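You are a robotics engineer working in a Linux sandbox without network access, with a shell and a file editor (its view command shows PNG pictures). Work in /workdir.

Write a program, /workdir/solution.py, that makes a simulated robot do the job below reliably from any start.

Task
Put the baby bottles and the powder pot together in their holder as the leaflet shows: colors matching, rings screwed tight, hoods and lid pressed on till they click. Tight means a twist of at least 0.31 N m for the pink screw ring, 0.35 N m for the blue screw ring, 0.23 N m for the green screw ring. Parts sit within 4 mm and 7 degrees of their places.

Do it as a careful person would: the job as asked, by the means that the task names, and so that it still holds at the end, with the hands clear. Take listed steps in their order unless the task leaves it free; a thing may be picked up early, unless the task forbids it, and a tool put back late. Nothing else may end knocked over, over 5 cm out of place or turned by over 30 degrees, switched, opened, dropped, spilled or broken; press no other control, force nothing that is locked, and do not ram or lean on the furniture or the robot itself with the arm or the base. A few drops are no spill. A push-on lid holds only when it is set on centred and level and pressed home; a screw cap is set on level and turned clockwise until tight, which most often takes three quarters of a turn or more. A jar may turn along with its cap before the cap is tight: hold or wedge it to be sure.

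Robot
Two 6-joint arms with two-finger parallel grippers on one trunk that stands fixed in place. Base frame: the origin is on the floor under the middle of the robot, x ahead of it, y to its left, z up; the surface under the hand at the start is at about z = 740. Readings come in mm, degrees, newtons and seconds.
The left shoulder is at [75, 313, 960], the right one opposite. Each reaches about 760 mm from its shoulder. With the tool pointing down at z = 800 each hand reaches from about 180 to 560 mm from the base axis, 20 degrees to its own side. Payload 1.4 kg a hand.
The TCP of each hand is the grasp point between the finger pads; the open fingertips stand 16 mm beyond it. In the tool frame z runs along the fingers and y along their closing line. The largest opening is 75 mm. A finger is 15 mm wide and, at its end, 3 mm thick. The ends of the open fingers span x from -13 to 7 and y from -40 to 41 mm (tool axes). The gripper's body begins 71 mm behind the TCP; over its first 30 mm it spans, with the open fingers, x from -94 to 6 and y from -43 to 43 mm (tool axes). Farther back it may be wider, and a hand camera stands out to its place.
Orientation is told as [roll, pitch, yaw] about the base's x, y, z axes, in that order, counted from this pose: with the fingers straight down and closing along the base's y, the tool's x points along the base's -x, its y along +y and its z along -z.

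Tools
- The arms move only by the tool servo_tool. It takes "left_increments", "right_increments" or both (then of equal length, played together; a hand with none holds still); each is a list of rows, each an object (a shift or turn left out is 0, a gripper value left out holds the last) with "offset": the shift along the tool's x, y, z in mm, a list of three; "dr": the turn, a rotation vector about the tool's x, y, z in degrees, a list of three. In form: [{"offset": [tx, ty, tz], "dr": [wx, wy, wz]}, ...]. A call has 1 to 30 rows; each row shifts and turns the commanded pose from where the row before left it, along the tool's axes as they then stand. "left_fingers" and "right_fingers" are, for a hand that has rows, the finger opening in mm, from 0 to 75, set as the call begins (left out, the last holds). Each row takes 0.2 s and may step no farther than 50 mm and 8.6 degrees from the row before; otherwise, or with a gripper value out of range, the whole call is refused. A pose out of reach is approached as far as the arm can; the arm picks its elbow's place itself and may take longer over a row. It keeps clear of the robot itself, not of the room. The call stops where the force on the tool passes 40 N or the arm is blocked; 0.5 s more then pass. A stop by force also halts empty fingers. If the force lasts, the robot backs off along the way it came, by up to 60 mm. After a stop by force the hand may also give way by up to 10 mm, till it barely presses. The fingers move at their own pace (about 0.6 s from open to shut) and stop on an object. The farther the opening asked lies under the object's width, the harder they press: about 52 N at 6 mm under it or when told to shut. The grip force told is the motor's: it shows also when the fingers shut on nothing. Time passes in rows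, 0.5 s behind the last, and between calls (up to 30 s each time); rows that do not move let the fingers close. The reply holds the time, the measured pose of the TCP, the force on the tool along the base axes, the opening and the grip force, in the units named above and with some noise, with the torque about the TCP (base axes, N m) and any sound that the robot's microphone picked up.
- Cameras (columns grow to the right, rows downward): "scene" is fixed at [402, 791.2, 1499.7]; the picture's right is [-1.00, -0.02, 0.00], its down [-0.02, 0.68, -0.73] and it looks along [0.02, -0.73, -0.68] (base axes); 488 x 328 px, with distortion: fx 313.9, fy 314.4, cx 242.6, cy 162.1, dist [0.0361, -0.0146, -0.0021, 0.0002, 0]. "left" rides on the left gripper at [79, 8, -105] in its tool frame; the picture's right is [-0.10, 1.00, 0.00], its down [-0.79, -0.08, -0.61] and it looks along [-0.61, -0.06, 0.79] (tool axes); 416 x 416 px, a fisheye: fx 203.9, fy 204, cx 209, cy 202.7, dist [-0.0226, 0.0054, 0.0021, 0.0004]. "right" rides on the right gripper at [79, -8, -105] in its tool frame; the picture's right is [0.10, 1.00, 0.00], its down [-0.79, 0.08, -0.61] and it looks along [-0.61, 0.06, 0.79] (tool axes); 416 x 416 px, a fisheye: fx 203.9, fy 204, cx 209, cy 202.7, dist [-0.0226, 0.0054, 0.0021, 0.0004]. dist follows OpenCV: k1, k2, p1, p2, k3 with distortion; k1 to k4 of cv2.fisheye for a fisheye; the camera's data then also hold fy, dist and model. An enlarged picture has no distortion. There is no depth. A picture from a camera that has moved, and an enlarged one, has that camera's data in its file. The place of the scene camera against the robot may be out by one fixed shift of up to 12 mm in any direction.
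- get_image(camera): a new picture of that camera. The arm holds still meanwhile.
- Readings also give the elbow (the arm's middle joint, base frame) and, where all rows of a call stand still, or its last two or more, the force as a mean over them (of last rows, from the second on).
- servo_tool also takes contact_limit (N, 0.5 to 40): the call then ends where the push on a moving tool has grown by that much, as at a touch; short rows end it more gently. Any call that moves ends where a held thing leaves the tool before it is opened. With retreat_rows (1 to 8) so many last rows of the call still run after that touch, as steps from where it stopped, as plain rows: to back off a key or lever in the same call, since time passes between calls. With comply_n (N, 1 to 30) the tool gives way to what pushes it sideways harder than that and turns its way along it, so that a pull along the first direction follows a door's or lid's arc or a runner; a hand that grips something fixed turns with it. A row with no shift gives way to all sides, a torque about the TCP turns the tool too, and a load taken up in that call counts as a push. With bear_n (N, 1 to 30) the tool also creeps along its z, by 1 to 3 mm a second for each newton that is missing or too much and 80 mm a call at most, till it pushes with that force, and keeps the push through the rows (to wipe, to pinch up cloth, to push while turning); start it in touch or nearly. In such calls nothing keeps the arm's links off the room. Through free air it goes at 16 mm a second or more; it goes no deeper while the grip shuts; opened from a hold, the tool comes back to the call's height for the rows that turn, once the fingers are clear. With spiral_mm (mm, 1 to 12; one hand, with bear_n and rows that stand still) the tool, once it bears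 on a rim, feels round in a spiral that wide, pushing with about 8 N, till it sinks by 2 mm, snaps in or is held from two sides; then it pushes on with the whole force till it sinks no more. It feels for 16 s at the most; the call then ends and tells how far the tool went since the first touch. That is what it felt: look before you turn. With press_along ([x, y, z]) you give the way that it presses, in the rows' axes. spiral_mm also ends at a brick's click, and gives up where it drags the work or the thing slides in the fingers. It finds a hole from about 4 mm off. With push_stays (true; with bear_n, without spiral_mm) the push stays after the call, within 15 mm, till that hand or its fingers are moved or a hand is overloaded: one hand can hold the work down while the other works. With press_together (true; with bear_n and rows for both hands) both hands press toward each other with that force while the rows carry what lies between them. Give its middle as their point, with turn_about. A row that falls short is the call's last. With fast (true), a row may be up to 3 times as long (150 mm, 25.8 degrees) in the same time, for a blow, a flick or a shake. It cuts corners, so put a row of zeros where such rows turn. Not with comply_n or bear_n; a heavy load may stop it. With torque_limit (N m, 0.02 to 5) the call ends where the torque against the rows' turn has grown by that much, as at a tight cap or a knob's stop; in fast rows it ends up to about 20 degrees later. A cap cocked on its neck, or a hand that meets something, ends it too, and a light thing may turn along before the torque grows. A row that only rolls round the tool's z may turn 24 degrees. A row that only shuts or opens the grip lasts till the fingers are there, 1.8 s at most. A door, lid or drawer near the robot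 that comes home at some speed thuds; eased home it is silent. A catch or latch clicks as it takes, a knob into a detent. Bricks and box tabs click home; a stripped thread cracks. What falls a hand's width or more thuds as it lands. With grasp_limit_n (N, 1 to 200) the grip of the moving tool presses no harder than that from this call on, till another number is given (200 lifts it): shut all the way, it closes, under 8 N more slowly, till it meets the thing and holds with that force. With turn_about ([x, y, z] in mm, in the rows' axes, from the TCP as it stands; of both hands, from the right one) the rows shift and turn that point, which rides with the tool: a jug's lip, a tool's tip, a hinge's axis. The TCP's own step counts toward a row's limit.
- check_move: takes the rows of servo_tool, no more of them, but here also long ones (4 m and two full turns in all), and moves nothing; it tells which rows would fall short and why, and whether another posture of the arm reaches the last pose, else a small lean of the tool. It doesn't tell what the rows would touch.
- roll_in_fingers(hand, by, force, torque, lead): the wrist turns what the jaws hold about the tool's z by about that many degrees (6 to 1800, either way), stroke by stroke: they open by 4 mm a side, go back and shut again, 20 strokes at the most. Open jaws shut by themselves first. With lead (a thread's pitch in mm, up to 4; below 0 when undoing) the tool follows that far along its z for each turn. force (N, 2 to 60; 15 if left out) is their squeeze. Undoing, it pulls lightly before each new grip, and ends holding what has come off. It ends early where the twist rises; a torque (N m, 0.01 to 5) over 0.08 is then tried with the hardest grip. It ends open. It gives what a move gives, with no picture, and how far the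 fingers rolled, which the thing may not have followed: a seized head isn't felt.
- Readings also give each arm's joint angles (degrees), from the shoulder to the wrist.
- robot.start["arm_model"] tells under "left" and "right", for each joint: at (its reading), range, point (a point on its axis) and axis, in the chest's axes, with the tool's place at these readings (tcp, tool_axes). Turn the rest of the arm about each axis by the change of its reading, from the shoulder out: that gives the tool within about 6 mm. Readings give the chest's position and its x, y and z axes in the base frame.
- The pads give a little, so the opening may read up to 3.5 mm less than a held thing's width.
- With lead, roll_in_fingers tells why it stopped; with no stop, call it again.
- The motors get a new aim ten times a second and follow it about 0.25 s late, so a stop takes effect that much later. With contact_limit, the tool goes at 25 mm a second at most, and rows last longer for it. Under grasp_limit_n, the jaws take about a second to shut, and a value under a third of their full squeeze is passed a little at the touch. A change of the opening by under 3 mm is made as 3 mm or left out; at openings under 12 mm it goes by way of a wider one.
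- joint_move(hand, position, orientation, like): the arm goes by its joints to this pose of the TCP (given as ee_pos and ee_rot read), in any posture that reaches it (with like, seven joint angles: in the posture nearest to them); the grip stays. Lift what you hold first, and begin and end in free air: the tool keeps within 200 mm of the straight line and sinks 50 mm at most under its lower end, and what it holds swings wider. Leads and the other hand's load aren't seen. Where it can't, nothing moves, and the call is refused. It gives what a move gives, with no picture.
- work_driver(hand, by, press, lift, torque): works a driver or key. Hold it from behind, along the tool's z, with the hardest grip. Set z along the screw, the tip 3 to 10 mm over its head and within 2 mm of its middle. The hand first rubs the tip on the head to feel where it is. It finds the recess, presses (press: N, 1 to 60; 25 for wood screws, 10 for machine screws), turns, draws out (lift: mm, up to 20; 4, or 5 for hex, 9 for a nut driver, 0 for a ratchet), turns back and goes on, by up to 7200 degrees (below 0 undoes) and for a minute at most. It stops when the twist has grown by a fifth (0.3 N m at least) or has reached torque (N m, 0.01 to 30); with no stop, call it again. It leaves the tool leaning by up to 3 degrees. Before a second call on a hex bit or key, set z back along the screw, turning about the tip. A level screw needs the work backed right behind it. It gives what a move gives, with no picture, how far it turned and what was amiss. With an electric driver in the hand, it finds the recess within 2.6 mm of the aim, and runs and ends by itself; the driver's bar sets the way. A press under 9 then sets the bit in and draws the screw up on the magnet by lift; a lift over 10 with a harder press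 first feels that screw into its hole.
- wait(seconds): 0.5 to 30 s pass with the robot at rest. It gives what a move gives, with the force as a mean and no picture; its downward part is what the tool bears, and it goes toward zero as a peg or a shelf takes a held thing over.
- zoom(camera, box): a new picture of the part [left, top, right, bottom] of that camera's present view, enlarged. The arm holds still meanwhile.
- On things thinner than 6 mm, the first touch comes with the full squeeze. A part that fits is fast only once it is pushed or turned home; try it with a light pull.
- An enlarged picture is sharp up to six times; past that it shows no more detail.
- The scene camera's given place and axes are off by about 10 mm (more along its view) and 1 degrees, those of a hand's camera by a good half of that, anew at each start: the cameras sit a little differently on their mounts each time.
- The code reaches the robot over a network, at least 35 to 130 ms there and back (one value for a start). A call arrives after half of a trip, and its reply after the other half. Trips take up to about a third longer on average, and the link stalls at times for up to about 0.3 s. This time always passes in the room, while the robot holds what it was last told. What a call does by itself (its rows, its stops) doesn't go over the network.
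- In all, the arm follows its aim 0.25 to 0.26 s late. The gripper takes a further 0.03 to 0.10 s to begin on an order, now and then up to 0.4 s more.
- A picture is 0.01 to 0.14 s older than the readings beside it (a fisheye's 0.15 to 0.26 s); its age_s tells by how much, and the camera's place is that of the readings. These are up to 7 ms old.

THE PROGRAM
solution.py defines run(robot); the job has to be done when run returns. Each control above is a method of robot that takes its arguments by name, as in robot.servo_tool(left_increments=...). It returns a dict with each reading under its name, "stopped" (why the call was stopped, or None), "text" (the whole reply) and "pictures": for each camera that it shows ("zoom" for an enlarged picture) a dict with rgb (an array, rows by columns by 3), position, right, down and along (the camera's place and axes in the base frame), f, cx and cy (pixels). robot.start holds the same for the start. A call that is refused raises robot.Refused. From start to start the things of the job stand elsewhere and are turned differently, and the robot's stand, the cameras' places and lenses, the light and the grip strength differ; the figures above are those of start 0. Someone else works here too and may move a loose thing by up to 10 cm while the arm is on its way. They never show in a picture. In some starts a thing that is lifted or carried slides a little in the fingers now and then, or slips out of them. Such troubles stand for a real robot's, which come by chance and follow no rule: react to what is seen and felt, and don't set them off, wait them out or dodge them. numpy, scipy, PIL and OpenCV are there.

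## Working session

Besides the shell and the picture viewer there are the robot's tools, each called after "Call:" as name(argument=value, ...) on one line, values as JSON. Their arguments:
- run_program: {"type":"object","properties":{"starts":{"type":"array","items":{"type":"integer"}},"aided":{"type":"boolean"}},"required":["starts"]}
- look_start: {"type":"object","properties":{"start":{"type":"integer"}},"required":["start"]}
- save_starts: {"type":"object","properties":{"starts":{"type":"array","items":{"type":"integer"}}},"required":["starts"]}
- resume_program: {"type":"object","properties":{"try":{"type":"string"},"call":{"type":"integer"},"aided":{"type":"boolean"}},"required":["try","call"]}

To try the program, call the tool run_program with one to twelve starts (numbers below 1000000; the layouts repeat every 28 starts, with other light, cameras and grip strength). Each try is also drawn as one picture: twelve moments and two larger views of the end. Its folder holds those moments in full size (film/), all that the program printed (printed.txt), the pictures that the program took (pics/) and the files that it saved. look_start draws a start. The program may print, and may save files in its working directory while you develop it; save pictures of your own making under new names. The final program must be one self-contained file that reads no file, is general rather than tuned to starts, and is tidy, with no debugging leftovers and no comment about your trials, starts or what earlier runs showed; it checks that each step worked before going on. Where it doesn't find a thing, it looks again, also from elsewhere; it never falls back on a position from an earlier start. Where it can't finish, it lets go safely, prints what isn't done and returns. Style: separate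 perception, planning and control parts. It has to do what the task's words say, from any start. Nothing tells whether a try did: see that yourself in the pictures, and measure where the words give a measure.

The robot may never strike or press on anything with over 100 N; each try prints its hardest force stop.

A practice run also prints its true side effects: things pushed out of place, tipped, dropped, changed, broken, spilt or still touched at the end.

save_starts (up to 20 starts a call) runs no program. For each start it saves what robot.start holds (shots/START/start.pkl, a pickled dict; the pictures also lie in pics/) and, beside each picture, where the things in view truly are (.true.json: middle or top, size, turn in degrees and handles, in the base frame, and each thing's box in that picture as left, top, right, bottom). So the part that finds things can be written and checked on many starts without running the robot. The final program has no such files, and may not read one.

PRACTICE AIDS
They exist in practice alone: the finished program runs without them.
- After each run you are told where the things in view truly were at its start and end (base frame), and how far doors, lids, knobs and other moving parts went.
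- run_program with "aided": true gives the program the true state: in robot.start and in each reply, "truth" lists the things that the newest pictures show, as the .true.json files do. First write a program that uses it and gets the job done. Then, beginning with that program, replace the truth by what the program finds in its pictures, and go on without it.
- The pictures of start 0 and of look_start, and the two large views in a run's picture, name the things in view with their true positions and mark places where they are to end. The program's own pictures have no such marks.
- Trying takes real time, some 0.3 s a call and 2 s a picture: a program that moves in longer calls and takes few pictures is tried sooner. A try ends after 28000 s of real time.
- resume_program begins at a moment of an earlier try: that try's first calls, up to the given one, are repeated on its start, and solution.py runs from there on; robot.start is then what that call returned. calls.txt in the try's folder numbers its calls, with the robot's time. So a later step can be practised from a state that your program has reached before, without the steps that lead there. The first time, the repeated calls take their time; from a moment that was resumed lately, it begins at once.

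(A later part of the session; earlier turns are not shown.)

```bash
cd /workdir && cat src/i_control.py src/g_closeup.py
```

```text
# =============================================================================
# Control
# =============================================================================

def read_pose(reply, hand):
    rotation = Rotation.from_euler("xyz", reply[hand + "_ee_rot"], degrees=True).as_matrix()
    return pose(reply[hand + "_ee_pos"], rotation @ DOWN)


def read_joints(reply, hand):
    """The joint angles, sharpened by the finer reading of the TCP."""
    q = np.delete(np.array(reply[hand + "_joint angles"], float), 2)
    told, reckoned = read_pose(reply, hand), forward(hand, q)
    miss = np.r_[told[:3, 3] - reckoned[:3, 3], turn_vector(told[:3, :3] @ reckoned[:3, :3].T)]
    weight = 1 / np.array([0.1, 0.1, 0.1, 0.07, 0.07, 0.07])
    slope = weight[:, None] * jacobian(hand, q)
    return q + np.linalg.solve(slope.T @ slope + np.eye(6) / 0.06 ** 2, slope.T @ (weight * miss))


def steps_between(poses):
    return list(inverse(poses[:-1]) @ poses[1:])


class Arm:
    """One arm with its readings. Friction makes each joint trail its command, which is made up for here."""

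    def __init__(self, body, hand):
        self.body, self.hand = body, hand
        picture = body.reply["pictures"][hand]
        self.lens = Lens(picture)
        self.model = ArmModel(hand, inverse(read_pose(body.reply, hand)) @ camera_pose(picture))
        self.q, self.command = read_joints(body.reply, hand), None
        self.slack, self.droop = np.zeros(6), np.zeros(6)
        self.trail = np.array([0.25, 0.7, 0.4, 0.55, 0.45, 0.5])

    @property
    def tool(self):
        return self.model.tool(self.q, self.slack)

    @property
    def opening(self):
        return self.reading("gripper_width")

    @property
    def aim(self):
        """The joint angles that the motors are now told to hold."""
        q = inverse_kinematics(self.hand, self.command)
        return np.where(np.isnan(q), self.q, q)

    def reading(self, name):
        return self.body.reply[f"{self.hand}_{name}"]

    def note(self, way):
        q = read_joints(self.body.reply, self.hand)
        self.slack = np.where(way != 0, way, np.clip(self.slack + (q - self.q) / 0.3, -1, 1))
        self.q = q

    def learn(self, way):
        surprise = np.clip(self.aim - self.q - self.droop - self.trail * way, -0.8, 0.8) * (way != 0)
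        self.droop += 0.15 * surprise
        self.trail = np.clip(self.trail + 0.15 * surprise * way, 0.1, 1.3)

    def relax(self):
        """After a stop or a push the commanded pose is not known; this sets it to the measured one."""
        if self.command is None:
            self.command = read_pose(self.body.reply, self.hand)
            self.body.call("joint_move", hand=self.hand, position=self.reading("ee_pos"),
                           orientation=self.reading("ee_rot"), like=self.reading("joint angles"))

    def steps(self, route, speed):
        """The steps of the commanded pose that lead the joints along a route, and the way that each last moves."""
        self.relax()
        path = paced(self.hand, np.vstack([self.q, route]), speed)
        ways, way, turning = [], np.zeros(6), self.q.copy()
        for q in path:
            moved = (np.abs(q - turning) > 0.12) | ((q - turning) * way > 0)
            way = np.where(moved, np.sign(q - turning), way)
            turning = np.where(moved, q, turning)
            ways.append(way)
        aims = np.clip(path + self.droop + self.trail * np.array(ways), JOINT_MIN, JOINT_MAX)
        return steps_between(np.concatenate([self.command[None], forward(self.hand, aims)])), way

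    def move(self, route, speed=40.0, **options):
        return self.body.move({self.hand: route}, speed, **options)

    def line(self, *tools, speed=22.0, **options):
        """Moves the tool straight from pose to pose; tells why it stopped, if it did."""
        ends = [self.tool, *tools]
        path = self.model.joints(np.concatenate([blend(a, b, np.linspace(0.2, 1, 5)) for a, b in zip(ends, tools)]))
        if joint_room(path).min() < -2:
            raise Mishap("it is out of reach")
        return self.move(path, speed, **options)

    def centre(self, point, target, within):
        """Brings a point in tool axes over a target with the wrist's joints, which have the least friction."""
        for _ in range(3):
            miss = (target - apply(self.tool, point))[:2]
            if length(miss) < within:
                break
            self.relax()
            slope = jacobian(self.hand, self.q, apply(forward(self.hand, self.q), point))[:2, 3:5]
            change = np.clip(np.linalg.solve(slope.T @ slope + 0.2 * np.eye(2), slope.T @ miss), -1.5, 1.5)
            way = np.r_[0, 0, 0, np.sign(change) * (np.abs(change) > 0.1), 0]
            goal = np.where(way != 0, self.q + np.r_[0, 0, 0, change, 0] + self.droop + self.trail * way, self.aim)
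            run_up = goal - way * (2 * self.trail + 0.9)
            commands = forward(self.hand, np.array([self.aim, run_up, run_up, (run_up + goal) / 2, goal]))
            self.body.play({self.hand: steps_between(commands)}, {self.hand: way})

    def hold(self, rows, **options):
        return self.body.play({self.hand: rows * [pose()]}, **options)

    def open(self, width):
        self.relax()
        self.hold(2, **{self.hand + "_fingers": float(width)})

    def shut(self, force):
        self.hold(6, grasp_limit_n=force, **{self.hand + "_fingers": 0})

    def bear(self, force, steps, **options):
        """Makes steps while the tool pushes straight down with a force; tells why it stopped, if it did."""
        return self.body.play({self.hand: steps}, bear_n=force, press_along=(-self.tool[2, :3]).tolist(), **options)

    def picture(self):
        return Picture(self.body.call("get_image", camera=self.hand)["pictures"][self.hand], self)

    def enlarged(self, region):
        return self.body.call("zoom", camera=self.hand, box=region)["pictures"]["zoom"]

    def close_up(self, parts, margin):
        return Picture(self.enlarged(framing(self.lens, self.tool @ self.model.mount, parts, margin)), self)


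class Body:
    """The robot's controls, with the state of both arms kept up to date. sounds is all that it has heard."""

    def __init__(self, robot):
        self.robot, self.reply, self.sounds = robot, robot.start, []
        self.arms = {hand: Arm(self, hand) for hand in SIDE}

    def call(self, control, ways=None, **arguments):
        try:
            reply = getattr(self.robot, control)(**arguments)
        except self.robot.Refused as refusal:
            raise Mishap(f"a call was refused ({refusal})") from refusal
        if reply.get("heard"):
            self.sounds.append(str(reply["heard"]))
        if "left_ee_pos" in reply:
            self.reply = reply
            for hand, arm in self.arms.items():
                arm.note((ways or {}).get(hand, np.zeros(6)))
        return reply

    def play(self, steps, ways=None, **options):
        """Plays a list of steps for each moving hand; tells why it stopped, if it did."""
        count = max(len(own) for own in steps.values())
        for first in range(0, count, 30):
            chunks = {hand: [*own, *count * [pose()]][first:min(first + 30, count)] for hand, own in steps.items()}
            rows = {hand + "_increments": [{"offset": step[:3, 3].tolist(), "dr": turn_vector(step[:3, :3]).tolist()}
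                                           for step in chunk] for hand, chunk in chunks.items()}
            stopped = self.call("servo_tool", ways, **rows, **options)["stopped"]
            for hand, chunk in chunks.items():
                arm = self.arms[hand]
                known = arm.command is not None and not stopped and "bear_n" not in options
                arm.command = np.linalg.multi_dot([arm.command, *chunk]) if known else None
            if stopped:
                return stopped
        return None

    def move(self, routes, speed=40.0, **options):
        """Moves each hand through its list of joint angles, easing in and out; tells why it stopped, if it did."""
        steps, ways = {}, {}
        for hand, route in routes.items():
            steps[hand], ways[hand] = self.arms[hand].steps(route, speed)
        stopped = self.play(steps, ways, **options)
        if not stopped:
            for hand in routes:
                self.arms[hand].learn(ways[hand])
        return stopped


# =============================================================================
# Perception: close looks and things that have moved
# =============================================================================

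def framing(lens, camera, parts, margin):
    """The square of a camera's view that holds the parts, with a margin in mm."""
    points = apply(inverse(camera), np.vstack([part.skin for part in parts]))
    pixels = lens.project(points)
    low, high = pixels.min(0), pixels.max(0)
    half = np.clip(max(high - low) / 2 + margin * lens.focal[0] / length(points.mean(0)), 35, 130)
    middle = np.clip((low + high) / 2, half, lens.size - half)
    return np.round(np.r_[middle - half, middle + half]).astype(int).tolist()


def grounded(part):
    """The part's pose, put on the table if it is seen in it or barely over it."""
    gap = part.skin[:, 2].min() - TABLE
    return shifted(part.pose, -gap * Z) if gap < 4 else part.pose


def shift_all(parts, motion):
    for part in parts:
        part.pose = motion @ part.pose


def level_part(motion, point):
    """What a motion does within the table's plane, at a point."""
    return shifted(turned(pose(), about(2, heading(motion[:3, 0])), point), flat(apply(motion, point) - point))


def fit_tilted(picture, part, others, search, spread, tilt, axes=np.eye(3), pivot=None):
    """The part as it is fitted with the given freedom, and the score of that."""
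    fit = fit_parts(picture, [part], search, spread, tilt, others, axes, pivot)
    found = part.at(fit.motion @ part.pose)
    return found, float(np.sqrt(fit.quality * overlap(picture, found, others)))


def fit_held(picture, part):
    """The part as it truly sits between the fingers, where it may have slid and swung."""
    axes, pivot = picture.tool[:3, :3], apply(picture.tool, 8.0 * Z)
    swing = (2, 5, 5) if part.kind == "vent" else (0.7, 2, 0.7)
    best = fit_tilted(picture, part, (), 6.0, (4, 1, 4), swing, axes, pivot)
    for angle in (0, -12, 12, -26, 26):
        if best[1] < 0.6:
            guess = part.at(turned(part.pose, turn(angle * axes[:, 1]), pivot))
            found, score = fit_tilted(picture, guess, (), 16.0, (10, 1, 10), (2, 6, 2), axes, pivot)
            best = max(best, (found, score - 0.08), key=lambda option: option[1])
    return best


def rim_search(picture, wells):
    """The motion that best lays the wells' rims on their colours, within a hand's width of where they were."""
    cell, middle, azimuth = 4.0, np.mean([well.foot for well in wells], 0), heading(wells[0].pose[:3, 0])
    line = cell * np.arange(-70, 71)
    pixels = picture.pixels(middle + np.reshape(box(line, line, [wells[0].shape.height]), (len(line), -1, 3)))
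    rim = (np.abs(np.hypot(*np.indices((19, 19)) - 9) * cell - 30) < 2.6).astype(np.float32)
    moves = np.array(box(line[42:-42], line[42:-42], np.arange(-60.0, 61.0, 3.0)))
    scores = 0.0
    for well, offset in zip(wells, WELL_OFFSETS):
        match = cv2.filter2D(sample(picture.paint(well), pixels) * picture.lens.covers(pixels), -1, rim)
        at = np.round((moves + offset * direction(azimuth + moves[:, 2]))[:, :2] / cell).astype(int) + 70
        scores = scores + match[at[:, 0], at[:, 1]]
    move = moves[scores.argmax()]
    return shifted(turned(pose(), about(2, move[2]), middle), flat(move))


def follow_holder(picture, fixed, others):
    """Moves the wells and what is in them to where the picture shows them; tells if they may be lost."""
    wells = [part for part in fixed if part.kind == "well"]
    middle = np.mean([well.foot for well in wells], 0)

    def fitted(motion):
        moved = [part.at(motion @ part.pose) for part in fixed]
        fit = fit_parts(picture, [p for p in moved if p.kind == "well"], 9.0, (15, 15, 2), (0, 0, 4),
                        others + [p for p in moved if p.kind != "well"])
        return fit.quality, level_part(fit.motion @ motion, middle)

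    shown = sum(outline(picture, well, others + [p for p in fixed if p is not well]).share
                for well in wells if length(well.foot - picture.eye) < 430 and picture.sees(well.centre, -20))
    if shown < 1.2:
        return False
    quality, motion = fitted(pose())
    if quality < 0.45:
        second = fitted(rim_search(picture, wells))
        quality, motion = second if second[0] > quality + 0.12 else (quality, motion)
    if quality > 0.4:
        shift_all(fixed, motion)
    return quality < 0.25


def follow_part(picture, part, others):
    """Moves a loose part to where the picture shows it; tells if it is gone from its place to nowhere in view."""
    if (length(part.centre - picture.eye) > 430 or not picture.sees(part.centre, 15)
            or outline(picture, part, others).share < 0.7):
        return False
    best = judge(picture, part, 8.0, others, 2.0)
    if best.score < 0.45:
        near = [s for s in detect(picture, [(part.kind, part.colour)], others, True)
                if length(s.part.centre - part.centre) < 150 and s.score > max(0.55, best.score + 0.2)]
        best = max([best] + near, key=lambda sighting: sighting.score)
    if best.score > 0.55 and length(flat(best.part.centre - part.centre)) > 5:
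        part.pose = grounded(best.part)
    return best.score < 0.15


def review(picture, parts, carried):
    """Brings the parts' places up to date with a wide picture, and tells which ones it misses."""
    fixed = [part for part in parts if not part.loose and part not in carried]
    gone = fixed if fixed and follow_holder(picture, fixed, [p for p in parts if p not in fixed]) else []
    return gone + [part for part in parts if part.loose and part not in carried
                   and follow_part(picture, part, [p for p in parts if p is not part])]
```

```bash
cd /workdir && cat src/j_job.py
```

```text
# =============================================================================
# The job
# =============================================================================

# Where a hand looks from in a survey: its bearing and reach from the arm's base, its height, lean and roll.
SURVEY = ((0, 260, 1000, 8, 0), (20, 250, 1000, 8, 70), (35, 300, 1015, 14, 0), (22, 470, 1025, 24, -70),
          (15, 470, 1025, 24, 80), (0, 460, 1025, 20, 0), (-15, 470, 1025, 24, -80), (-22, 470, 1025, 24, 70),
          (-35, 300, 1015, 14, 0), (-20, 250, 1000, 8, -70))
FINGER_REGION = [95, 115, 325, 345]
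TIGHT = {"pink": 0.31, "blue": 0.35, "green": 0.23}
PUSH_ON = ("hood", "lid")
ATTEMPTS = 5
MOST_STEPS = 110


def survey_joints(hand, bearing, reach, height, lean, roll):
    position = flat(arm_base(hand)) + reach * direction(bearing) + height * Z
    return inverse_kinematics(hand, pose(position, tool_rotation(bearing, lean) @ about(2, roll)))


def parking_pose(hand):
    return pose([230.0, 470.0 * SIDE[hand], 1000.0], tool_rotation(35.0 * SIDE[hand], 0.0))


class Job:
    """Takes the leaflet's steps one by one, and looks at or feels the outcome of each.

    fast holds the rings that are tight and the hoods and lid that have clicked. unsure is set when things
    may lie elsewhere than is known.
    """

    def __init__(self, robot):
        self.body = Body(robot)
        self.arms = self.body.arms
        self.parts, self.fast = [], set()
        self.planner = self.hold = None
        self.failures, self.hops = Counter(), Counter()
        self.surveys, self.unsure, self.holder_set = 0, False, False

    # ----- Looking -----

    def fit_cameras(self):
        """Finds how the cameras sit on the hands, from pictures of the fingers."""
        self.body.move({hand: [survey_joints(hand, *SURVEY[0])] for hand in SIDE})
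        shots = {hand: [] for hand in SIDE}
        for opening in (WIDEST, 24.0):
            self.body.play(dict.fromkeys(SIDE, 3 * [pose()]), left_fingers=opening, right_fingers=opening)
            for hand, arm in self.arms.items():
                shots[hand].append((arm.enlarged(FINGER_REGION), arm.opening))
        for hand, arm in self.arms.items():
            arm.model.mount = fit_mount(arm.model.mount, shots[hand])

    def survey(self):
        """Wide pictures of the whole table, from other places each time."""
        pictures, swing, way = [], 5.0 * (self.surveys % 3 - 3 * (self.surveys % 3 == 2)), (-1) ** self.surveys
        self.surveys += 1
        for bearing, reach, height, lean, roll in SURVEY:
            routes = {hand: [survey_joints(hand, bearing + swing, reach, height, lean, way * roll)] for hand in SIDE}
            if self.body.move(routes, left_fingers=4, right_fingers=4):
                raise Mishap("an arm was stopped while looking round")
            pictures += [arm.picture() for arm in self.arms.values()]
        return pictures

    def take_stock(self):
        pictures = [Picture(self.body.reply["pictures"][hand], arm) for hand, arm in self.arms.items()]
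        self.fit_cameras()
        for picture in pictures:
            picture.locate()
        while lacking(self.parts) and self.surveys < 2 or not self.parts and self.surveys < 4:
            pictures += self.survey()
            found = take_stock(pictures)
            self.parts[:] = found if any(part.kind == "well" for part in found) else []
        if not self.parts:
            raise Mishap("the holder was not found")
        for part in self.parts:
            part.pose = grounded(part)
        models = {hand: arm.model for hand, arm in self.arms.items()}
        self.planner = Planner(models, Room(pictures, self.parts), self.parts)

    def look_round(self):
        """Looks over the whole table again for parts that have moved or fallen."""
        for arm in self.arms.values():
            self.park(arm)
        pictures = self.survey()
        for picture in pictures:
            review(picture, self.parts, [])
        for part in [p for p in self.parts if p.loose]:
            if len(cross_check(pictures, [part], self.planner.others(part))) < 2:
                self.parts.remove(part)
        for part in seek(pictures, lacking(self.parts), self.parts, True):
            self.parts.append(part.at(grounded(part)))
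        self.unsure = False

    def glance(self, arm):
        """Follows what has moved within the hand's view; tells how far the holder has."""
        carried = self.carried()
        before = np.array([well.foot for well in self.planner.wells])
        review(arm.picture(), self.parts, carried)
        moved = length(np.array([well.foot for well in self.planner.wells]) - before).max()
        self.holder_set &= moved < 30
        return moved

    def carried(self):
        """The parts in the hand, with their poses brought up to date."""
        if self.hold is None:
            return []
        load = self.planner.moving_with(self.hold.part)
        shift_all(load, self.arms[self.hold.hand].tool @ self.hold.inside @ inverse(self.hold.part.pose))
        return load

    def look_at(self, arm, part):
        """The part as it is seen from close by."""
        sighting = judge(arm.close_up([part], 16), part, 12.0, self.planner.others(part), 2.0)
        if sighting.score < 0.35:
            self.unsure = True
            raise Mishap("it is not where it was seen before")
        return sighting.part

    def look_at_held(self, arm):
        hold = self.hold
        self.carried()
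        found, score = fit_held(arm.close_up([hold.part], 12), hold.part)
        if score > 0.3:
            hold.inside = inverse(arm.tool) @ found.pose

    def look_at_stack(self, arm, stack):
        """Where a stack's foot is, as it is seen from close by."""
        self.carried()
        shown = stack[1:] or stack
        fit = fit_parts(arm.close_up(shown, 12), shown, 10.0, (10, 10, 2), 0.0, self.planner.others(*shown))
        if fit.quality < 0.3:
            self.unsure = True
            raise Mishap(f"the {shown[-1].name} is not where it was seen before")
        return apply(fit.motion, stack[0].foot)

    # ----- Moving -----

    def park(self, arm):
        if length((arm.tool - parking_pose(arm.hand))[:3, 3]) > 25:
            self.follow(arm, parking_pose(arm.hand), arm.opening)

    def travel(self, arm, tool, opening=None):
        """Takes the tool through the air to a pose, with the other arm out of the way."""
        for other in self.arms.values():
            if other is not arm:
                self.park(other)
        self.follow(arm, tool, opening)

    def follow(self, arm, tool, opening):
        hold = self.hold if self.hold and self.hold.hand == arm.hand else None
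        obstacles = self.planner.others(*self.carried()) if hold else self.parts
        upright = hold.inside[:3, 2] if hold and hold.part.axis[2] > 0.9 and hold.part.kind != "vent" else None
        route = self.planner.route(arm.hand, arm.q, arm.model.joints(tool), max(opening or 0, arm.opening), obstacles,
                                   hold.skin if hold else np.zeros((0, 3)), upright)
        fingers = {} if hold else {arm.hand + "_fingers": float(np.clip(opening, 0, WIDEST))}
        self.check(arm, arm.move(route, 30.0 if hold else 42.0, **fingers))

    def check(self, arm, stopped=None):
        """Makes sure that a move has met nothing and that the hand still holds what it held."""
        if self.hold and self.hold.hand == arm.hand and arm.opening < 0.5 * self.hold.handling.width:
            self.carried()
            self.hold.part.pose = self.hold.origin
            self.hold, self.unsure = None, True
            raise Mishap("it slipped out of the fingers")
        if stopped:
            self.unsure = True
            raise Mishap(f"the {arm.hand} arm was stopped")

    def rise(self, arm, height):
        """Takes the tool straight up, as far as the arm reaches."""
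        tools = shifted(arm.tool, np.linspace(0, height, 6)[:, None] * Z)
        reached = np.flatnonzero(joint_room(arm.model.joints(tools)) > -1)
        if len(reached) and reached[-1]:
            self.check(arm, arm.line(tools[reached[-1]]))

    def release(self, arm, height):
        opening = self.hold.handling.opening
        self.hold = None
        arm.open(opening)
        self.rise(arm, height)

    # ----- Taking and setting down -----

    def take(self, arm, carry):
        """Grips a part and lifts it. Tells False, with nothing touched, if things have moved since the plan."""
        part, handling, height = carry.part, carry.handling, approach_height(carry.part)
        planned = part.frame @ carry.grasp
        self.travel(arm, shifted(planned, height * Z), handling.opening)
        self.glance(arm)
        if length((part.frame @ carry.grasp - planned)[:3, 3]) > 30:
            return False
        seen = self.look_at(arm, part)
        shift_all(self.planner.moving_with(part), grounded(seen) @ inverse(part.pose))
        if not self.planner.still_fits(carry):
            return False
        tool = seen.frame @ carry.grasp
        self.check(arm, arm.line(shifted(tool, 0.7 * height * Z), tool, speed=14.0))
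        arm.centre(np.zeros(3), tool[:3, 3], 1.8)
        arm.shut(handling.force)
        if abs(arm.opening - handling.width) > (8 if part.kind == "hood" else 4):
            arm.open(handling.opening)
            self.rise(arm, height)
            raise Mishap("the fingers did not get hold of it")
        inside = inverse(arm.tool) @ seen.frame
        inside = shifted(inside, -(inverse(arm.tool) @ tool)[1, 3] * Y)
        self.hold = Hold(arm.hand, part, handling, inside, part.pose)
        self.rise(arm, height)
        return True

    def lay_down(self, arm, end):
        """Puts what the hand holds on the table."""
        hold = self.hold
        self.check(arm, arm.line(shifted(end, 25 * Z), shifted(end, 2.5 * Z), speed=12.0))
        if hold.handling.force > 24:
            arm.bear(4, 4 * [pose()])
        rest = hold.part.at(arm.tool @ hold.inside)
        rest.pose = shifted(rest.frame, (TABLE - rest.at(rest.frame).skin[:, 2].min()) * Z)
        shift_all(self.carried(), rest.pose @ inverse(hold.part.pose))
        self.release(arm, approach_height(rest))

    def relay(self, arm, goal):
        """Brings what the hand holds to a resting place."""
        for look in (True, False):
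            end = self.planner.stance(self.hold, goal, arm.tool)
            if end is None:
                raise Mishap("there is no room to put it down")
            if look:
                self.travel(arm, shifted(end, 45 * Z))
                self.glance(arm)
                if goal.kind != "well":
                    self.look_at_held(arm)
        self.travel(arm, shifted(end, 40 * Z))
        self.lay_down(arm, end)

    def sight_seat(self, arm, well):
        """Looks at the held part and at its stack; tells the tool's pose at the seat and the seat's place."""
        hold, end = self.hold, None
        for stage in range(3):
            end = self.planner.stance(hold, hold.part.seated(well), arm.tool if end is None else end)
            if end is None:
                raise Mishap("its place can't be reached")
            stack = self.planner.stack(well)
            self.travel(arm, self.planner.viewpoint(hold, shifted(end, hold.handling.lift * Z), stack[-1]))
            if self.glance(arm) < 25:
                break
        self.look_at_held(arm)
        foot = self.look_at_stack(arm, stack)
        end = self.planner.stance(hold, hold.part.seated(well), end)
        if end is None:
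            raise Mishap("its place can't be reached")
        end = shifted(end, foot - well.foot)
        return end, apply(end, hold.inside[:3, 3])

    def lower_on(self, arm, end, seat):
        """Lowers the held part onto its seat; tells by how much it stays too high."""
        hold, handling = self.hold, self.hold.handling
        gate, foot = shifted(end, handling.gate * Z), hold.inside[:3, 3]
        self.travel(arm, shifted(end, handling.lift * Z))
        if handling.gate:
            self.check(arm, arm.line(gate, speed=10.0))
            arm.centre(foot, seat, 0.8)
        touch = hold.part.kind not in ("vent", "teat")
        arm.line(shifted(end, (1.0 + touch) * Z), speed=6.0 if handling.gate else 16.0, contact_limit=16)
        self.check(arm)
        if touch:
            arm.bear(5, 6 * [pose()])
            if apply(arm.tool, foot)[2] > seat[2] + 4:
                arm.bear(8, 4 * [pose()], spiral_mm=4)
        return apply(arm.tool, foot)[2] - seat[2]

    def press(self, arm, heard):
        """Presses down ever harder; tells if there has been a click since that many sounds were heard."""
        for force in (0, 16, 24, 30, 30):
            if force:
                arm.bear(force, 9 * [pose()])
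            if any("snap" in sound or "click" in sound for sound in self.body.sounds[heard:]):
                return True
        return False

    def seat(self, arm, well):
        """Sets what the hand holds in its place, and presses it home if it is a hood or the lid."""
        part, lift, heard = self.hold.part, self.hold.handling.lift, len(self.body.sounds)
        for _ in range(3):
            if self.lower_on(arm, *self.sight_seat(arm, well)) < 4.5:
                break
            self.rise(arm, lift)
        else:
            raise Mishap("it does not go into its place")
        if part.kind in PUSH_ON and self.press(arm, heard):
            self.fast.add(part)
        part.pose, part.well = part.seated(well).pose, well
        self.release(arm, max(lift, 50.0))
        self.inspect(arm, part)

    def inspect(self, arm, part):
        """Makes sure that a part sits on its stack; one that sits askew counts as loose again."""
        stack, others = self.planner.stack(part.well)[:-1], self.planner.others(part)
        picture = arm.close_up([part, stack[-1]], 10)
        found, score = fit_tilted(picture, part, others, 9.0, (6, 6, 4), (3, 3, 0))

    def carry(self, carry):
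        arm = self.arms[carry.hand]
        if not self.take(arm, carry):
            return
        if carry.goal.well:
            self.seat(arm, carry.goal.well)
        else:
            self.hops[carry.part] += 1
            self.relay(arm, carry.goal)
            self.holder_set |= carry.part.kind == "well"

    # ----- Screwing and pressing -----

    def screw(self, arm, stroke):
        """One stroke: grips the ring and turns it under a push; tells how far it went down."""
        arm.shut(HANDLING["ring"].force)
        height = arm.tool[2, 3]
        steps, _ = arm.steps(arm.model.joints(stroke[1:]), 47.0)
        self.check(arm, arm.bear(12, 4 * [pose()] + steps))
        sunk = height - arm.tool[2, 3]
        arm.open(HANDLING["ring"].opening)
        return sunk

    def twist(self, arm, ring, axis):
        """Leans the bottle till it jams in its well and twists the ring; tells the torque that this took."""
        arm.shut(59)
        tool = arm.tool
        foot, own_axis = (inverse(tool) @ ring.well.pose)[:3, 3], tool[2, :3]
        lean = turned(pose(), turn(WEDGE / 5 * axis @ tool[:3, :3]), foot)
        arm.bear(15, 6 * [pose()] + 5 * [lean] + 2 * [pose()])
        idle = np.dot(arm.reading("ft_torque"), arm.tool[:3, :3] @ own_axis)
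        step = turned(pose(), turn(-2.0 * own_axis), foot)
        arm.bear(15, 3 * [pose()] + 22 * [step], torque_limit=TIGHT[ring.colour] + 0.1)
        torque = np.dot(arm.reading("ft_torque"), arm.tool[:3, :3] @ own_axis) - idle
        arm.relax()
        arm.line(turned(arm.tool, align(arm.tool[:3, :3] @ own_axis, Z), apply(arm.tool, foot)), speed=8.0)
        arm.open(HANDLING["ring"].opening)
        return torque

    def tighten(self, ring):
        hand, stroke = self.planner.stroke(ring)
        arm, handling = self.arms[hand], HANDLING["ring"]
        self.travel(arm, shifted(stroke[0], handling.lift * Z), handling.opening)
        if self.glance(arm) > 20:
            return
        seen, score = fit_tilted(arm.close_up([ring], 12), ring.at(shifted(ring.pose, 4 * Z)),
                                 self.planner.others(ring), 10.0, (10, 10, 3), 0.0)
        if score < 0.35:
            raise Mishap("it is not seen on its bottle")
        hand, stroke = self.planner.stroke(ring, [hand])
        index, axis = self.planner.wedge(hand, ring, stroke)
        stroke = shifted(stroke, flat(seen.foot - ring.foot))
        self.travel(arm, shifted(stroke[0], handling.lift * Z), handling.opening)
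        self.check(arm, arm.line(stroke[0], speed=14.0))
        count = int(np.ceil(640 / (10 * len(stroke) - 10)))
        for left in range(count, 0, -1):
            self.screw(arm, stroke)
            self.check(arm, arm.move(arm.model.joints(stroke[index if left == 1 else 0:][::-1]), 47.0))
        torque = self.twist(arm, ring, axis)
        self.rise(arm, handling.lift)
        if torque < TIGHT[ring.colour] + 0.05:
            raise Mishap(f"it took a twist of only {torque:.2f} N m")
        self.fast.add(ring)

    def press_home(self, part):
        """Presses on the top of a hood or lid that has not clicked yet."""
        raise Mishap("it has not clicked")

    # ----- The steps in their order -----

    def done(self, part):
        return not part.loose and (part in self.fast or part.kind not in PUSH_ON + ("ring",))

    def next_part(self):
        """The first part in the leaflet's order that is not done and whose stack is ready for it."""
        ready = []
        for part in self.parts:
            if self.done(part) or self.failures[part.name] >= ATTEMPTS * KIT.count((part.kind, part.colour)):
                continue
            well = part.well or self.planner.well_for(part)
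            below = [p for p in self.planner.stack(well)[1:] if p is not part and self.done(p)]
            if len(below) == STACKS[well.colour].index(part.kind):
                ready.append(part)
        return min(ready, default=None,
                   key=lambda p: (STEPS.index(p.kind), p.loose, -self.hops[p], strain(p.centre).min()))

    def prepare(self):
        """The carry that has to come before the holder is filled, if there is one."""
        if any(part.well for part in self.parts) or self.failures["holder"] >= ATTEMPTS:
            self.planner.site = self.planner.wells
            return None
        carry = None if self.holder_set else self.planner.holder_carry()
        if carry is None:
            self.holder_set, self.planner.site = True, self.planner.wells
        return carry or self.planner.rescue()

    def step(self):
        """Takes the next step; tells False when there is none left."""
        name = "holder"
        try:
            if self.unsure:
                self.look_round()
            carry = self.prepare()
            if carry is None:
                part = self.next_part()
                if part is None:
                    self.unsure = bool(lacking(self.parts)) and self.surveys < 6
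                    return self.unsure
                name = part.name
                if not part.loose:
                    (self.tighten if part.kind == "ring" else self.press_home)(part)
                    return True
                carry = self.planner.next_carry(part, self.hops[part])
            self.carry(carry)
        except Mishap as mishap:
            print(f"{name}: {mishap}")
            self.failures[name] += 1
            self.let_go()
        return True

    def let_go(self):
        """Puts down whatever a hand holds and takes the hands clear of the parts."""
        for arm in self.arms.values():
            try:
                if self.hold and self.hold.hand == arm.hand:
                    end = self.planner.refuge(self.hold, arm.tool)
                    if end is not None:
                        self.travel(arm, shifted(end, 40 * Z))
                        self.lay_down(arm, end)
            except Mishap as mishap:
                print(f"putting it down: {mishap}")

    def assemble(self):
        self.take_stock()
        for _ in range(MOST_STEPS):
            if not self.step():
                break
        for arm in self.arms.values():
            self.park(arm)

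    def report(self):
        undone = [f"{colour} {kind} (not found)" for kind, colour in lacking(self.parts)]
        undone += [part.name for part in self.parts if not self.done(part)]
        print("Not done: " + ", ".join(undone) if undone else "All parts are in their places, tight and clicked.")


def run(robot):
    job = Job(robot)
    try:
        job.assemble()
    except Mishap as mishap:
        print(f"Stopping: {mishap}")
    job.report()
```

```bash
cd /workdir && cat src/c_vision.py src/d_calibration.py
```

```text
# =============================================================================
# Perception: pictures, colours and the fitting of shapes
# =============================================================================

# Hue and its tolerance, and the saturations at which a colour begins and ends. They are measured in
# log-chroma about grey, after the table's wood has been brought to its usual tint.
WOOD_TINT = np.array([0.19, -0.30])
COLOURS = {"pink": (14, 30, 0.24, 9), "blue": (143, 22, 0.25, 9), "teal": (191, 20, 0.28, 9),
           "green": (232, 22, 0.28, 9), "yellow": (283, 14, 0.62, 9), "amber": (298, 11, 0.53, 0.95)}


def log_chroma(rgb):
    logs = np.log(rgb + 4.0)
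    return np.stack([logs[..., 0] - logs[..., 1], logs[..., 2] - logs[..., 1]], -1)


def sample(image, pixels):
    pixels = np.asarray(pixels, np.float32)
    rows = pixels.reshape(len(pixels), -1, 2)
    values = cv2.remap(image, rows[..., 0], rows[..., 1], cv2.INTER_LINEAR, borderMode=cv2.BORDER_REPLICATE)
    return values.reshape(pixels.shape[:-1] + image.shape[2:])


def occluded(eye, points, bodies):
    """Which points lie behind one of the bodies, given with their poses."""
    covered, rays = np.zeros(len(points), bool), unit(points - eye)
    for body, place in bodies:
        local = inverse(place)
        own_eye = apply(local, eye)
        near = ~covered & (length(np.cross(rays @ place[:3, :3], body.middle - own_eye)) < body.span)
        if near.any():
            covered[near] = body.hit(own_eye, apply(local, points[near]) - own_eye)[0] < 0.997
    return covered


class Lens:
    def __init__(self, data):
        self.focal = np.array([data["f"], data.get("fy", data["f"])], float)
        self.middle = np.array([data["cx"], data["cy"]], float)
        self.fisheye = data.get("model") == "fisheye"
        self.dist = np.array(data["dist"][:4], float) if self.fisheye else np.zeros(4)
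        self.size = np.array(data["rgb"].shape[1::-1], float)

    def bent(self, angle):
        return angle * (1 + np.polyval(self.dist[::-1], angle ** 2) * angle ** 2)

    def project(self, v):
        if self.fisheye:
            plane = unit(v[..., :2]) * self.bent(np.arctan2(length(v[..., :2]), v[..., 2]))[..., None]
        else:
            plane = v[..., :2] / np.maximum(v[..., 2:], 1e-3)
        return plane * self.focal + self.middle

    def rays(self, pixels):
        plane = (np.asarray(pixels, float) - self.middle) / self.focal
        if not self.fisheye:
            return unit(np.concatenate([plane, np.ones_like(plane[..., :1])], -1))
        angle = seen = length(plane)[..., None]
        for _ in range(4):
            angle = angle + seen - self.bent(angle)
        return np.concatenate([unit(plane) * np.sin(angle), np.cos(angle)], -1)

    def covers(self, pixels, margin=3.0):
        inside = np.all((pixels >= margin) & (pixels <= self.size - 1 - margin), -1)
        return inside & (length(pixels - self.middle) < 222 - margin) if self.fisheye else inside


class Picture:
    """A hand camera's picture with its lens, its colour maps and the arm's state when it was taken."""

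    def __init__(self, data, arm):
        self.lens, self.model, self.q, self.slack = Lens(data), arm.model, arm.q, arm.slack
        self.rgb = cv2.GaussianBlur(data["rgb"].astype(np.float32), (0, 0), 0.7)
        self.gripper = gripper_blocks(arm.opening)
        self.maps = {}
        self.locate()

    def locate(self):
        self.tool = self.model.tool(self.q, self.slack)
        self.camera = self.tool @ self.model.mount
        self.eye = self.camera[:3, 3]

    def pixel_size(self, point):
        return length(point - self.eye) / self.lens.focal[0]

    def pixels(self, points):
        return self.lens.project(apply(inverse(self.camera), points))

    def rays(self, pixels):
        return self.lens.rays(pixels) @ self.camera[:3, :3].T

    def on_level(self, pixels, z):
        rays = self.rays(pixels)
        return self.eye + rays * ((z - self.eye[2]) / np.minimum(rays[..., 2:], -1e-3))

    def paint(self, part):
        return self.colour(part.colour, part.shape.vivid)

    def colour(self, name, vivid=1.0):
        """How much each pixel looks like the colour, from 0 to 1."""
        if (name, vivid) not in self.maps:
            chroma = log_chroma(self.rgb) - self.model.tint + WOOD_TINT
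            strength, light = length(chroma), self.rgb.max(-1)
            if name == "wood":
                match = ramp(length(chroma - WOOD_TINT), 0.15, 0.08)
            elif name == "cream":
                match = ramp(length(chroma - 0.45 * WOOD_TINT), 0.16, 0.08) * ramp(light, 55, 75)
            elif name == "grey":
                match = ramp(strength, 0.4, 0.25)
            else:
                hue, spread, low, high = COLOURS[name]
                match = ramp(np.abs(wrap(heading(chroma) - hue)), 1.4 * spread, 0.7 * spread)
                match *= ramp(strength / vivid - low, -0.09, 0.09) * ramp(strength - high, 0.09, -0.09)
                match *= ramp(light, 25, 45)
            self.maps[name, vivid] = match.astype(np.float32)
        return self.maps[name, vivid]

    def hidden(self, points, others=()):
        """Which points lie behind the gripper or behind one of the given parts."""
        return occluded(self.eye, points, [(b, self.tool) for b in self.gripper] + [(p.shape, p.pose) for p in others])

    def grid(self, step):
        columns, rows = (np.arange(step / 2 - 0.5, size, step) for size in self.lens.size)
        return np.stack(np.meshgrid(columns, rows), -1)

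    def open_view(self, parts=()):
        """A mask of the pixels that show neither the gripper nor one of the parts."""
        pixels = self.grid(4)
        blocked = self.hidden(self.eye + 900.0 * self.rays(pixels.reshape(-1, 2))).reshape(pixels.shape[:2])
        blocked = ndimage.binary_dilation(blocked | ~self.lens.covers(pixels)).astype(np.uint8)
        blocked = cv2.resize(blocked, self.rgb.shape[1::-1], interpolation=cv2.INTER_NEAREST)
        for part in parts:
            if self.sees(part.centre, -30):
                hull = cv2.convexHull(np.round(self.pixels(part.skin)).astype(np.int32))
                cv2.fillConvexPoly(blocked, hull, 1)
                cv2.polylines(blocked, [hull], True, 1, int(8 / self.pixel_size(part.centre)) + 1)
        return blocked == 0

    def sees(self, point, margin=3.0):
        return (point - self.eye) @ self.camera[:3, 2] > 10 and self.lens.covers(self.pixels(point), margin)


@dataclass
class Outline:
    """Edge points of a part as a picture should show them."""
    points: np.ndarray
    pixels: np.ndarray
    normals: np.ndarray
    coloured: np.ndarray
    share: float


@dataclass
class Fit:
    """The motion that lays parts on a picture, how well their edges then agree and how much of them shows."""
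    motion: np.ndarray
    quality: float = 0.0
    share: float = 0.0


def outline(picture, part, others=()):
    """The visible edges; the normal of a colour edge points away from the colour."""
    shape, eye = part.shape, apply(inverse(part.pose), picture.eye)
    points, tangents = shape.edges(eye, max(2.5 * picture.pixel_size(part.centre), 1.6))
    world = apply(part.pose, points)
    pixels = picture.pixels(world)
    normals = unit(picture.pixels(apply(part.pose, points + 0.1 * tangents)) - pixels)[:, ::-1] * [1, -1]
    sight = points - eye
    reach, _ = shape.hit(eye, sight * (1 - 1.0 / length(sight))[:, None])
    paint, face = [], []
    for sign in (-1, 1):
        t, segment = shape.hit(eye, picture.rays(pixels + 1.6 * sign * normals) @ part.pose[:3, :3])
        paint.append(np.isfinite(t) & shape.painted[segment])
        face.append(np.where(np.isfinite(t), segment, -1))
    normals[paint[1] & ~paint[0]] *= -1
    own = (reach > 1) & (face[0] != face[1])
    shown = own & picture.lens.covers(pixels)
    shown[shown] = ~picture.hidden(world[shown], others)
    return Outline(world[shown], pixels[shown], normals[shown], (paint[0] != paint[1])[shown],
                   shown.sum() / max(own.sum(), 1))


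def best_shift(picture, edges, reach):
    """The shift in the picture that best lays the colour edges of (part, outline) pairs on the colours' borders."""
    step = max(1.0, reach / 14)
    line = np.arange(-reach, reach + 0.01, step)
    shifts = np.stack(np.meshgrid(line, line), -1).reshape(-1, 1, 2)
    pick = slice(None, None, sum(edge.coloured.sum() for _, edge in edges) // 100 + 1)
    scores = []
    for part, edge in edges:
        if edge.coloured.any():
            pixels, gap = edge.pixels[edge.coloured][pick], max(1.5, step) * edge.normals[edge.coloured][pick]
            match = picture.paint(part)
            scores.append(sample(match, shifts + pixels - gap) - sample(match, shifts + pixels + gap))
    return shifts[np.argmax(np.hstack(scores).mean(1) - 0.05 * length(shifts[:, 0]) / reach), 0]


def find_edges(picture, part, edge, reach):
    """For each model point: how far along its normal the picture's edge lies, and how clear it is."""
    offsets = np.arange(-np.ceil(reach) - 2.5, np.ceil(reach) + 2.6, 0.5)
    line = edge.pixels[:, None] + offsets[:, None] * edge.normals[:, None]
    rgb, match = sample(picture.rgb, line), sample(picture.paint(part), line)
    change = length(rgb[:, 6:-4] - rgb[:, 4:-6]) / (rgb.mean((1, 2))[:, None] + 15)
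    border = np.clip(match[:, :-10] - match[:, 10:], 0, 1)
    offsets = offsets[5:-5]
    gate = np.where(edge.coloured[:, None], 0.15 + border, 1.0)
    score = np.sqrt(change) * gate * np.exp(-0.5 * (offsets / (1.2 * reach)) ** 2)
    score[:, 1:-1] *= (change[:, 1:-1] >= change[:, :-2]) & (change[:, 1:-1] >= change[:, 2:])
    best = score[:, 1:-1].argmax(1) + 1
    rows = np.arange(len(best))
    before, peak, after = (change[rows, best + k] for k in (-1, 0, 1))
    fine = np.clip(0.5 * (before - after) / np.minimum(before - 2 * peak + after, -1e-6), -1, 1)
    clear = ramp(peak, 0.015, 0.06) * (score[rows, best] > 0)
    trust = np.where(edge.coloured, 0.2 + 0.8 * ramp(border[rows, best], 0, 0.5), 0.5)
    return offsets[best] + 0.5 * fine, clear * trust


def fit_parts(picture, parts, search, spread, tilt=0.0, others=(), axes=np.eye(3), pivot=None):
    """Fits parts, as one rigid body, to the picture's edges, from a guess that is off by up to search mm.

    spread and tilt tell how far the body may shift along each of the axes and turn about them, at the pivot.
    """
    doubts = (np.maximum(np.broadcast_to(v, 3), 1e-3) for v in (spread, tilt))
    prior = block_diag(*(axes @ np.diag(doubt ** -2.0) @ axes.T for doubt in doubts))
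    pivot = np.mean([part.centre for part in parts], 0) if pivot is None else pivot
    pixel = picture.pixel_size(pivot)
    state = np.zeros(6)

    def motion():
        return shifted(turned(pose(), turn(state[3:]), pivot), state[:3])

    def visible_edges():
        now = [part.at(motion() @ part.pose) for part in parts]
        edges = [(part, outline(picture, part, [*others, *(p for p in now if p is not part)])) for part in now]
        return [(part, edge) for part, edge in edges if len(edge.points)]

    edges = visible_edges()
    if search > 2.5 * pixel and sum(edge.coloured.sum() for _, edge in edges) >= 8:
        wanted = picture.rays(picture.pixels(pivot) + best_shift(picture, edges, search / pixel))
        across = (np.eye(3) - np.outer(wanted, wanted)) / 0.05
        state[:3] = np.linalg.solve(across + prior[:3, :3], across @ (picture.eye - pivot))
    for reach in np.geomspace(max(3.0, min(search, 3.5) / pixel), 2.0, 5):
        edges = visible_edges()
        if sum(len(edge.points) for _, edge in edges) < 12:
            return Fit(pose())
        found = [find_edges(picture, part, edge, reach) for part, edge in edges]
        offset, clear = (np.concatenate(column) for column in zip(*found))
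        points, pixels, normals, coloured = (np.concatenate([getattr(edge, key) for _, edge in edges])
                                             for key in ("points", "pixels", "normals", "coloured"))
        slope = np.stack([np.sum((picture.pixels(points + 0.1 * a) - pixels) * normals, 1) / 0.1
                          for a in np.eye(3)], 1)
        slope, step = np.c_[slope, np.radians(1.0) * np.cross(points - pivot - state[:3], slope)], np.zeros(6)
        for width in (reach, 0.6 * reach, 0.4 * reach, 0.4 * reach):
            miss = offset - slope @ step
            weight = clear / (1 + (miss / width) ** 2) ** 2 * min(1.0, 60.0 / len(clear)) / 0.5 ** 2
            normal = slope.T @ (weight[:, None] * slope)
            step = np.linalg.solve(normal + prior, slope.T @ (weight * offset) - prior @ state)
        state += step
    close = np.abs(offset - slope @ step) < max(0.8, 0.4 / pixel)
    judged = coloured if coloured.sum() >= 8 else np.ones(len(close), bool)
    return Fit(motion(), float(np.mean((clear * close)[judged])), max(edge.share for _, edge in edges))


def overlap(picture, part, others=()):
    """How well the colour fills the part's painted faces, and only those, from 0 to 1."""
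    shape = part.shape
    corners = picture.pixels(apply(part.pose, box([-shape.radius, shape.radius], [-shape.radius, shape.radius],
                                                  [0, shape.height])))
    lines = np.linspace(corners.min(0) - 2, corners.max(0) + 2, 40 if shape.height > 90 else 26)
    pixels = np.stack(np.meshgrid(*lines.T), -1).reshape(-1, 2)
    rays = picture.rays(pixels)
    t, segment = shape.hit(apply(inverse(part.pose), picture.eye), rays @ part.pose[:3, :3])
    on = np.isfinite(t)
    points = picture.eye + rays * np.where(on, t - 0.5, length(part.centre - picture.eye) + 60)[:, None]
    shown = picture.lens.covers(pixels) & ~picture.hidden(points, others)
    painted = on & shape.painted[segment]
    if (painted & shown).sum() < 6:
        return 0.0
    match = sample(picture.paint(part), pixels[:, None])[:, 0] * shown
    stray = match[~painted] * np.where(on[~painted], 0.3, 1.0)
    return float(match[painted].sum() / ((painted & shown).sum() + stray.sum()))


# =============================================================================
# Perception: where the hands and their cameras truly are
# =============================================================================

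def camera_pose(data):
    u, _, v = np.linalg.svd(np.c_[data["right"], data["down"], data["along"]])
    return pose(data["position"], u @ v)


def wood_tint(pictures):
    """The colour of the table ahead of the robot, in log-chroma. It stands in for a grey card."""
    ahead = np.array(box(np.arange(380, 620, 6.0), np.arange(-220, 220, 6.0), [TABLE]))
    pixels = [(picture, picture.pixels(ahead)) for picture in pictures]
    rgb = np.vstack([sample(picture.rgb, at[:, None])[picture.lens.covers(at), 0] for picture, at in pixels])
    chroma = log_chroma(rgb)
    warm = (np.abs(chroma[:, 0] - 0.25) < 0.2) & (np.abs(chroma[:, 1] + 0.4) < 0.28) & (rgb.mean(1) > 60)
    return np.median(chroma[warm], 0) if warm.sum() > 500 else WOOD_TINT


def fit_mount(nominal, shots):
    """The camera's pose on the tool, from pictures of the empty fingers given as (data, opening)."""
    points, tangents = (np.vstack(v) for v in zip(*(along(edge, 1.5) for edge in FINGER_EDGES)))
    tangents = np.vstack([tangents, tangents * [-1, 1, -1]])
    views = [(Lens(data), cv2.GaussianBlur(data["rgb"].max(-1).astype(np.float32), (0, 0), 0.6),
              finger_points(points, opening)) for data, opening in shots]

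    def mount(x):
        return pose(nominal[:3, 3] + x[:3], turn(x[3:]) @ nominal[:3, :3])

    def seen(x, lens, edge):
        pixels = lens.project(apply(inverse(mount(x)), edge))
        ahead = lens.project(apply(inverse(mount(x)), edge + 0.1 * tangents))
        return pixels, unit(ahead - pixels)[:, ::-1] * [1, -1]

    def contrast(x):
        lens, light, edge = views[0]
        pixels, normals = seen(x, lens, edge)
        inside, outside = (sample(light, (pixels + k * normals)[:, None]) + 10 for k in (-3, 3))
        return np.mean(np.log(outside / inside))

    shifts = box(np.arange(-14, 15, 2.0), np.arange(-14, 15, 2.0), np.arange(-15, 16, 5.0))
    x = max((np.r_[nominal[:3, :3] @ shift, 0, 0, 0] for shift in shifts), key=contrast)
    for reach in (8, 6, 4, 3, 3):
        found = []
        for lens, light, edge in views:
            pixels, normals = seen(x, lens, edge)
            offsets = np.arange(-reach - 1, reach + 1.01, 0.25)
            line = sample(light, pixels[:, None] + offsets[:, None] * normals[:, None])
            rise = line[:, 8:] - line[:, :-8]
            best, rows = rise.argmax(1), np.arange(len(edge))
            weight = ramp(rise[rows, best], 12, 35) * (line[rows, np.maximum(best - 2, 0)] < 85) * lens.covers(pixels)
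            found.append((pixels + offsets[best + 4][:, None] * normals, normals, weight / 0.7))

        def misfit(v):
            misses = [np.sum((seen(v, lens, edge)[0] - at) * normals, 1) * weight
                      for (lens, _, edge), (at, normals, weight) in zip(views, found)]
            return np.concatenate(misses + [v / [5, 5, 5, 0.4, 0.4, 0.4]])

        x = least_squares(misfit, x, loss="soft_l1").x
    return mount(x)


class ArmModel:
    """Turns joint readings into the tool's true pose and back; it also knows its camera's mount and tint.

    The errors are, in turn: joint offsets, joint sag per N m, the base's shift and lean, the tool's shift and lean.
    """
    USUAL = np.array([0, 0, 0, 0, 0, 0, 0, 0.03, 0, 0.3, 0, 0, 0, 0, 0, 0, 0, 0, 0, 0, 0, 0, 0, 0], float)
    SPREAD = np.array([0.7, 0.8, 1.2, 2.2, 2.2, 2.2, 0.01, 0.04, 0.15, 0.4, 0.5, 0.01,
                       10, 8, 5, 0.2, 0.4, 0.01, 1, 1, 2, 0.3, 0.3, 0.3])
    PLAY = np.array([0.16, 0.045, 0.025, 0.05, 0.06, 0.06])

    def __init__(self, hand, mount):
        self.hand, self.mount = hand, mount
        self.errors, self.tint = self.USUAL.copy(), WOOD_TINT

    def joint_error(self, q, slack):
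        return self.errors[:6] + self.errors[6:12] * gravity_load(self.hand, q) - self.PLAY * slack

    def ends(self):
        base = turned(pose(), turn(self.errors[15:18]), arm_base(self.hand))
        return shifted(base, self.errors[12:15]), pose(self.errors[18:21], turn(self.errors[21:24]))

    def tool(self, q, slack=0.0):
        base, tip = self.ends()
        return base @ forward(self.hand, q + self.joint_error(q, slack)) @ tip

    def joints(self, tool, slack=0.0):
        base, tip = self.ends()
        q = inverse_kinematics(self.hand, inverse(base) @ tool @ inverse(tip))
        return q - self.joint_error(q - self.errors[:6], slack)
```

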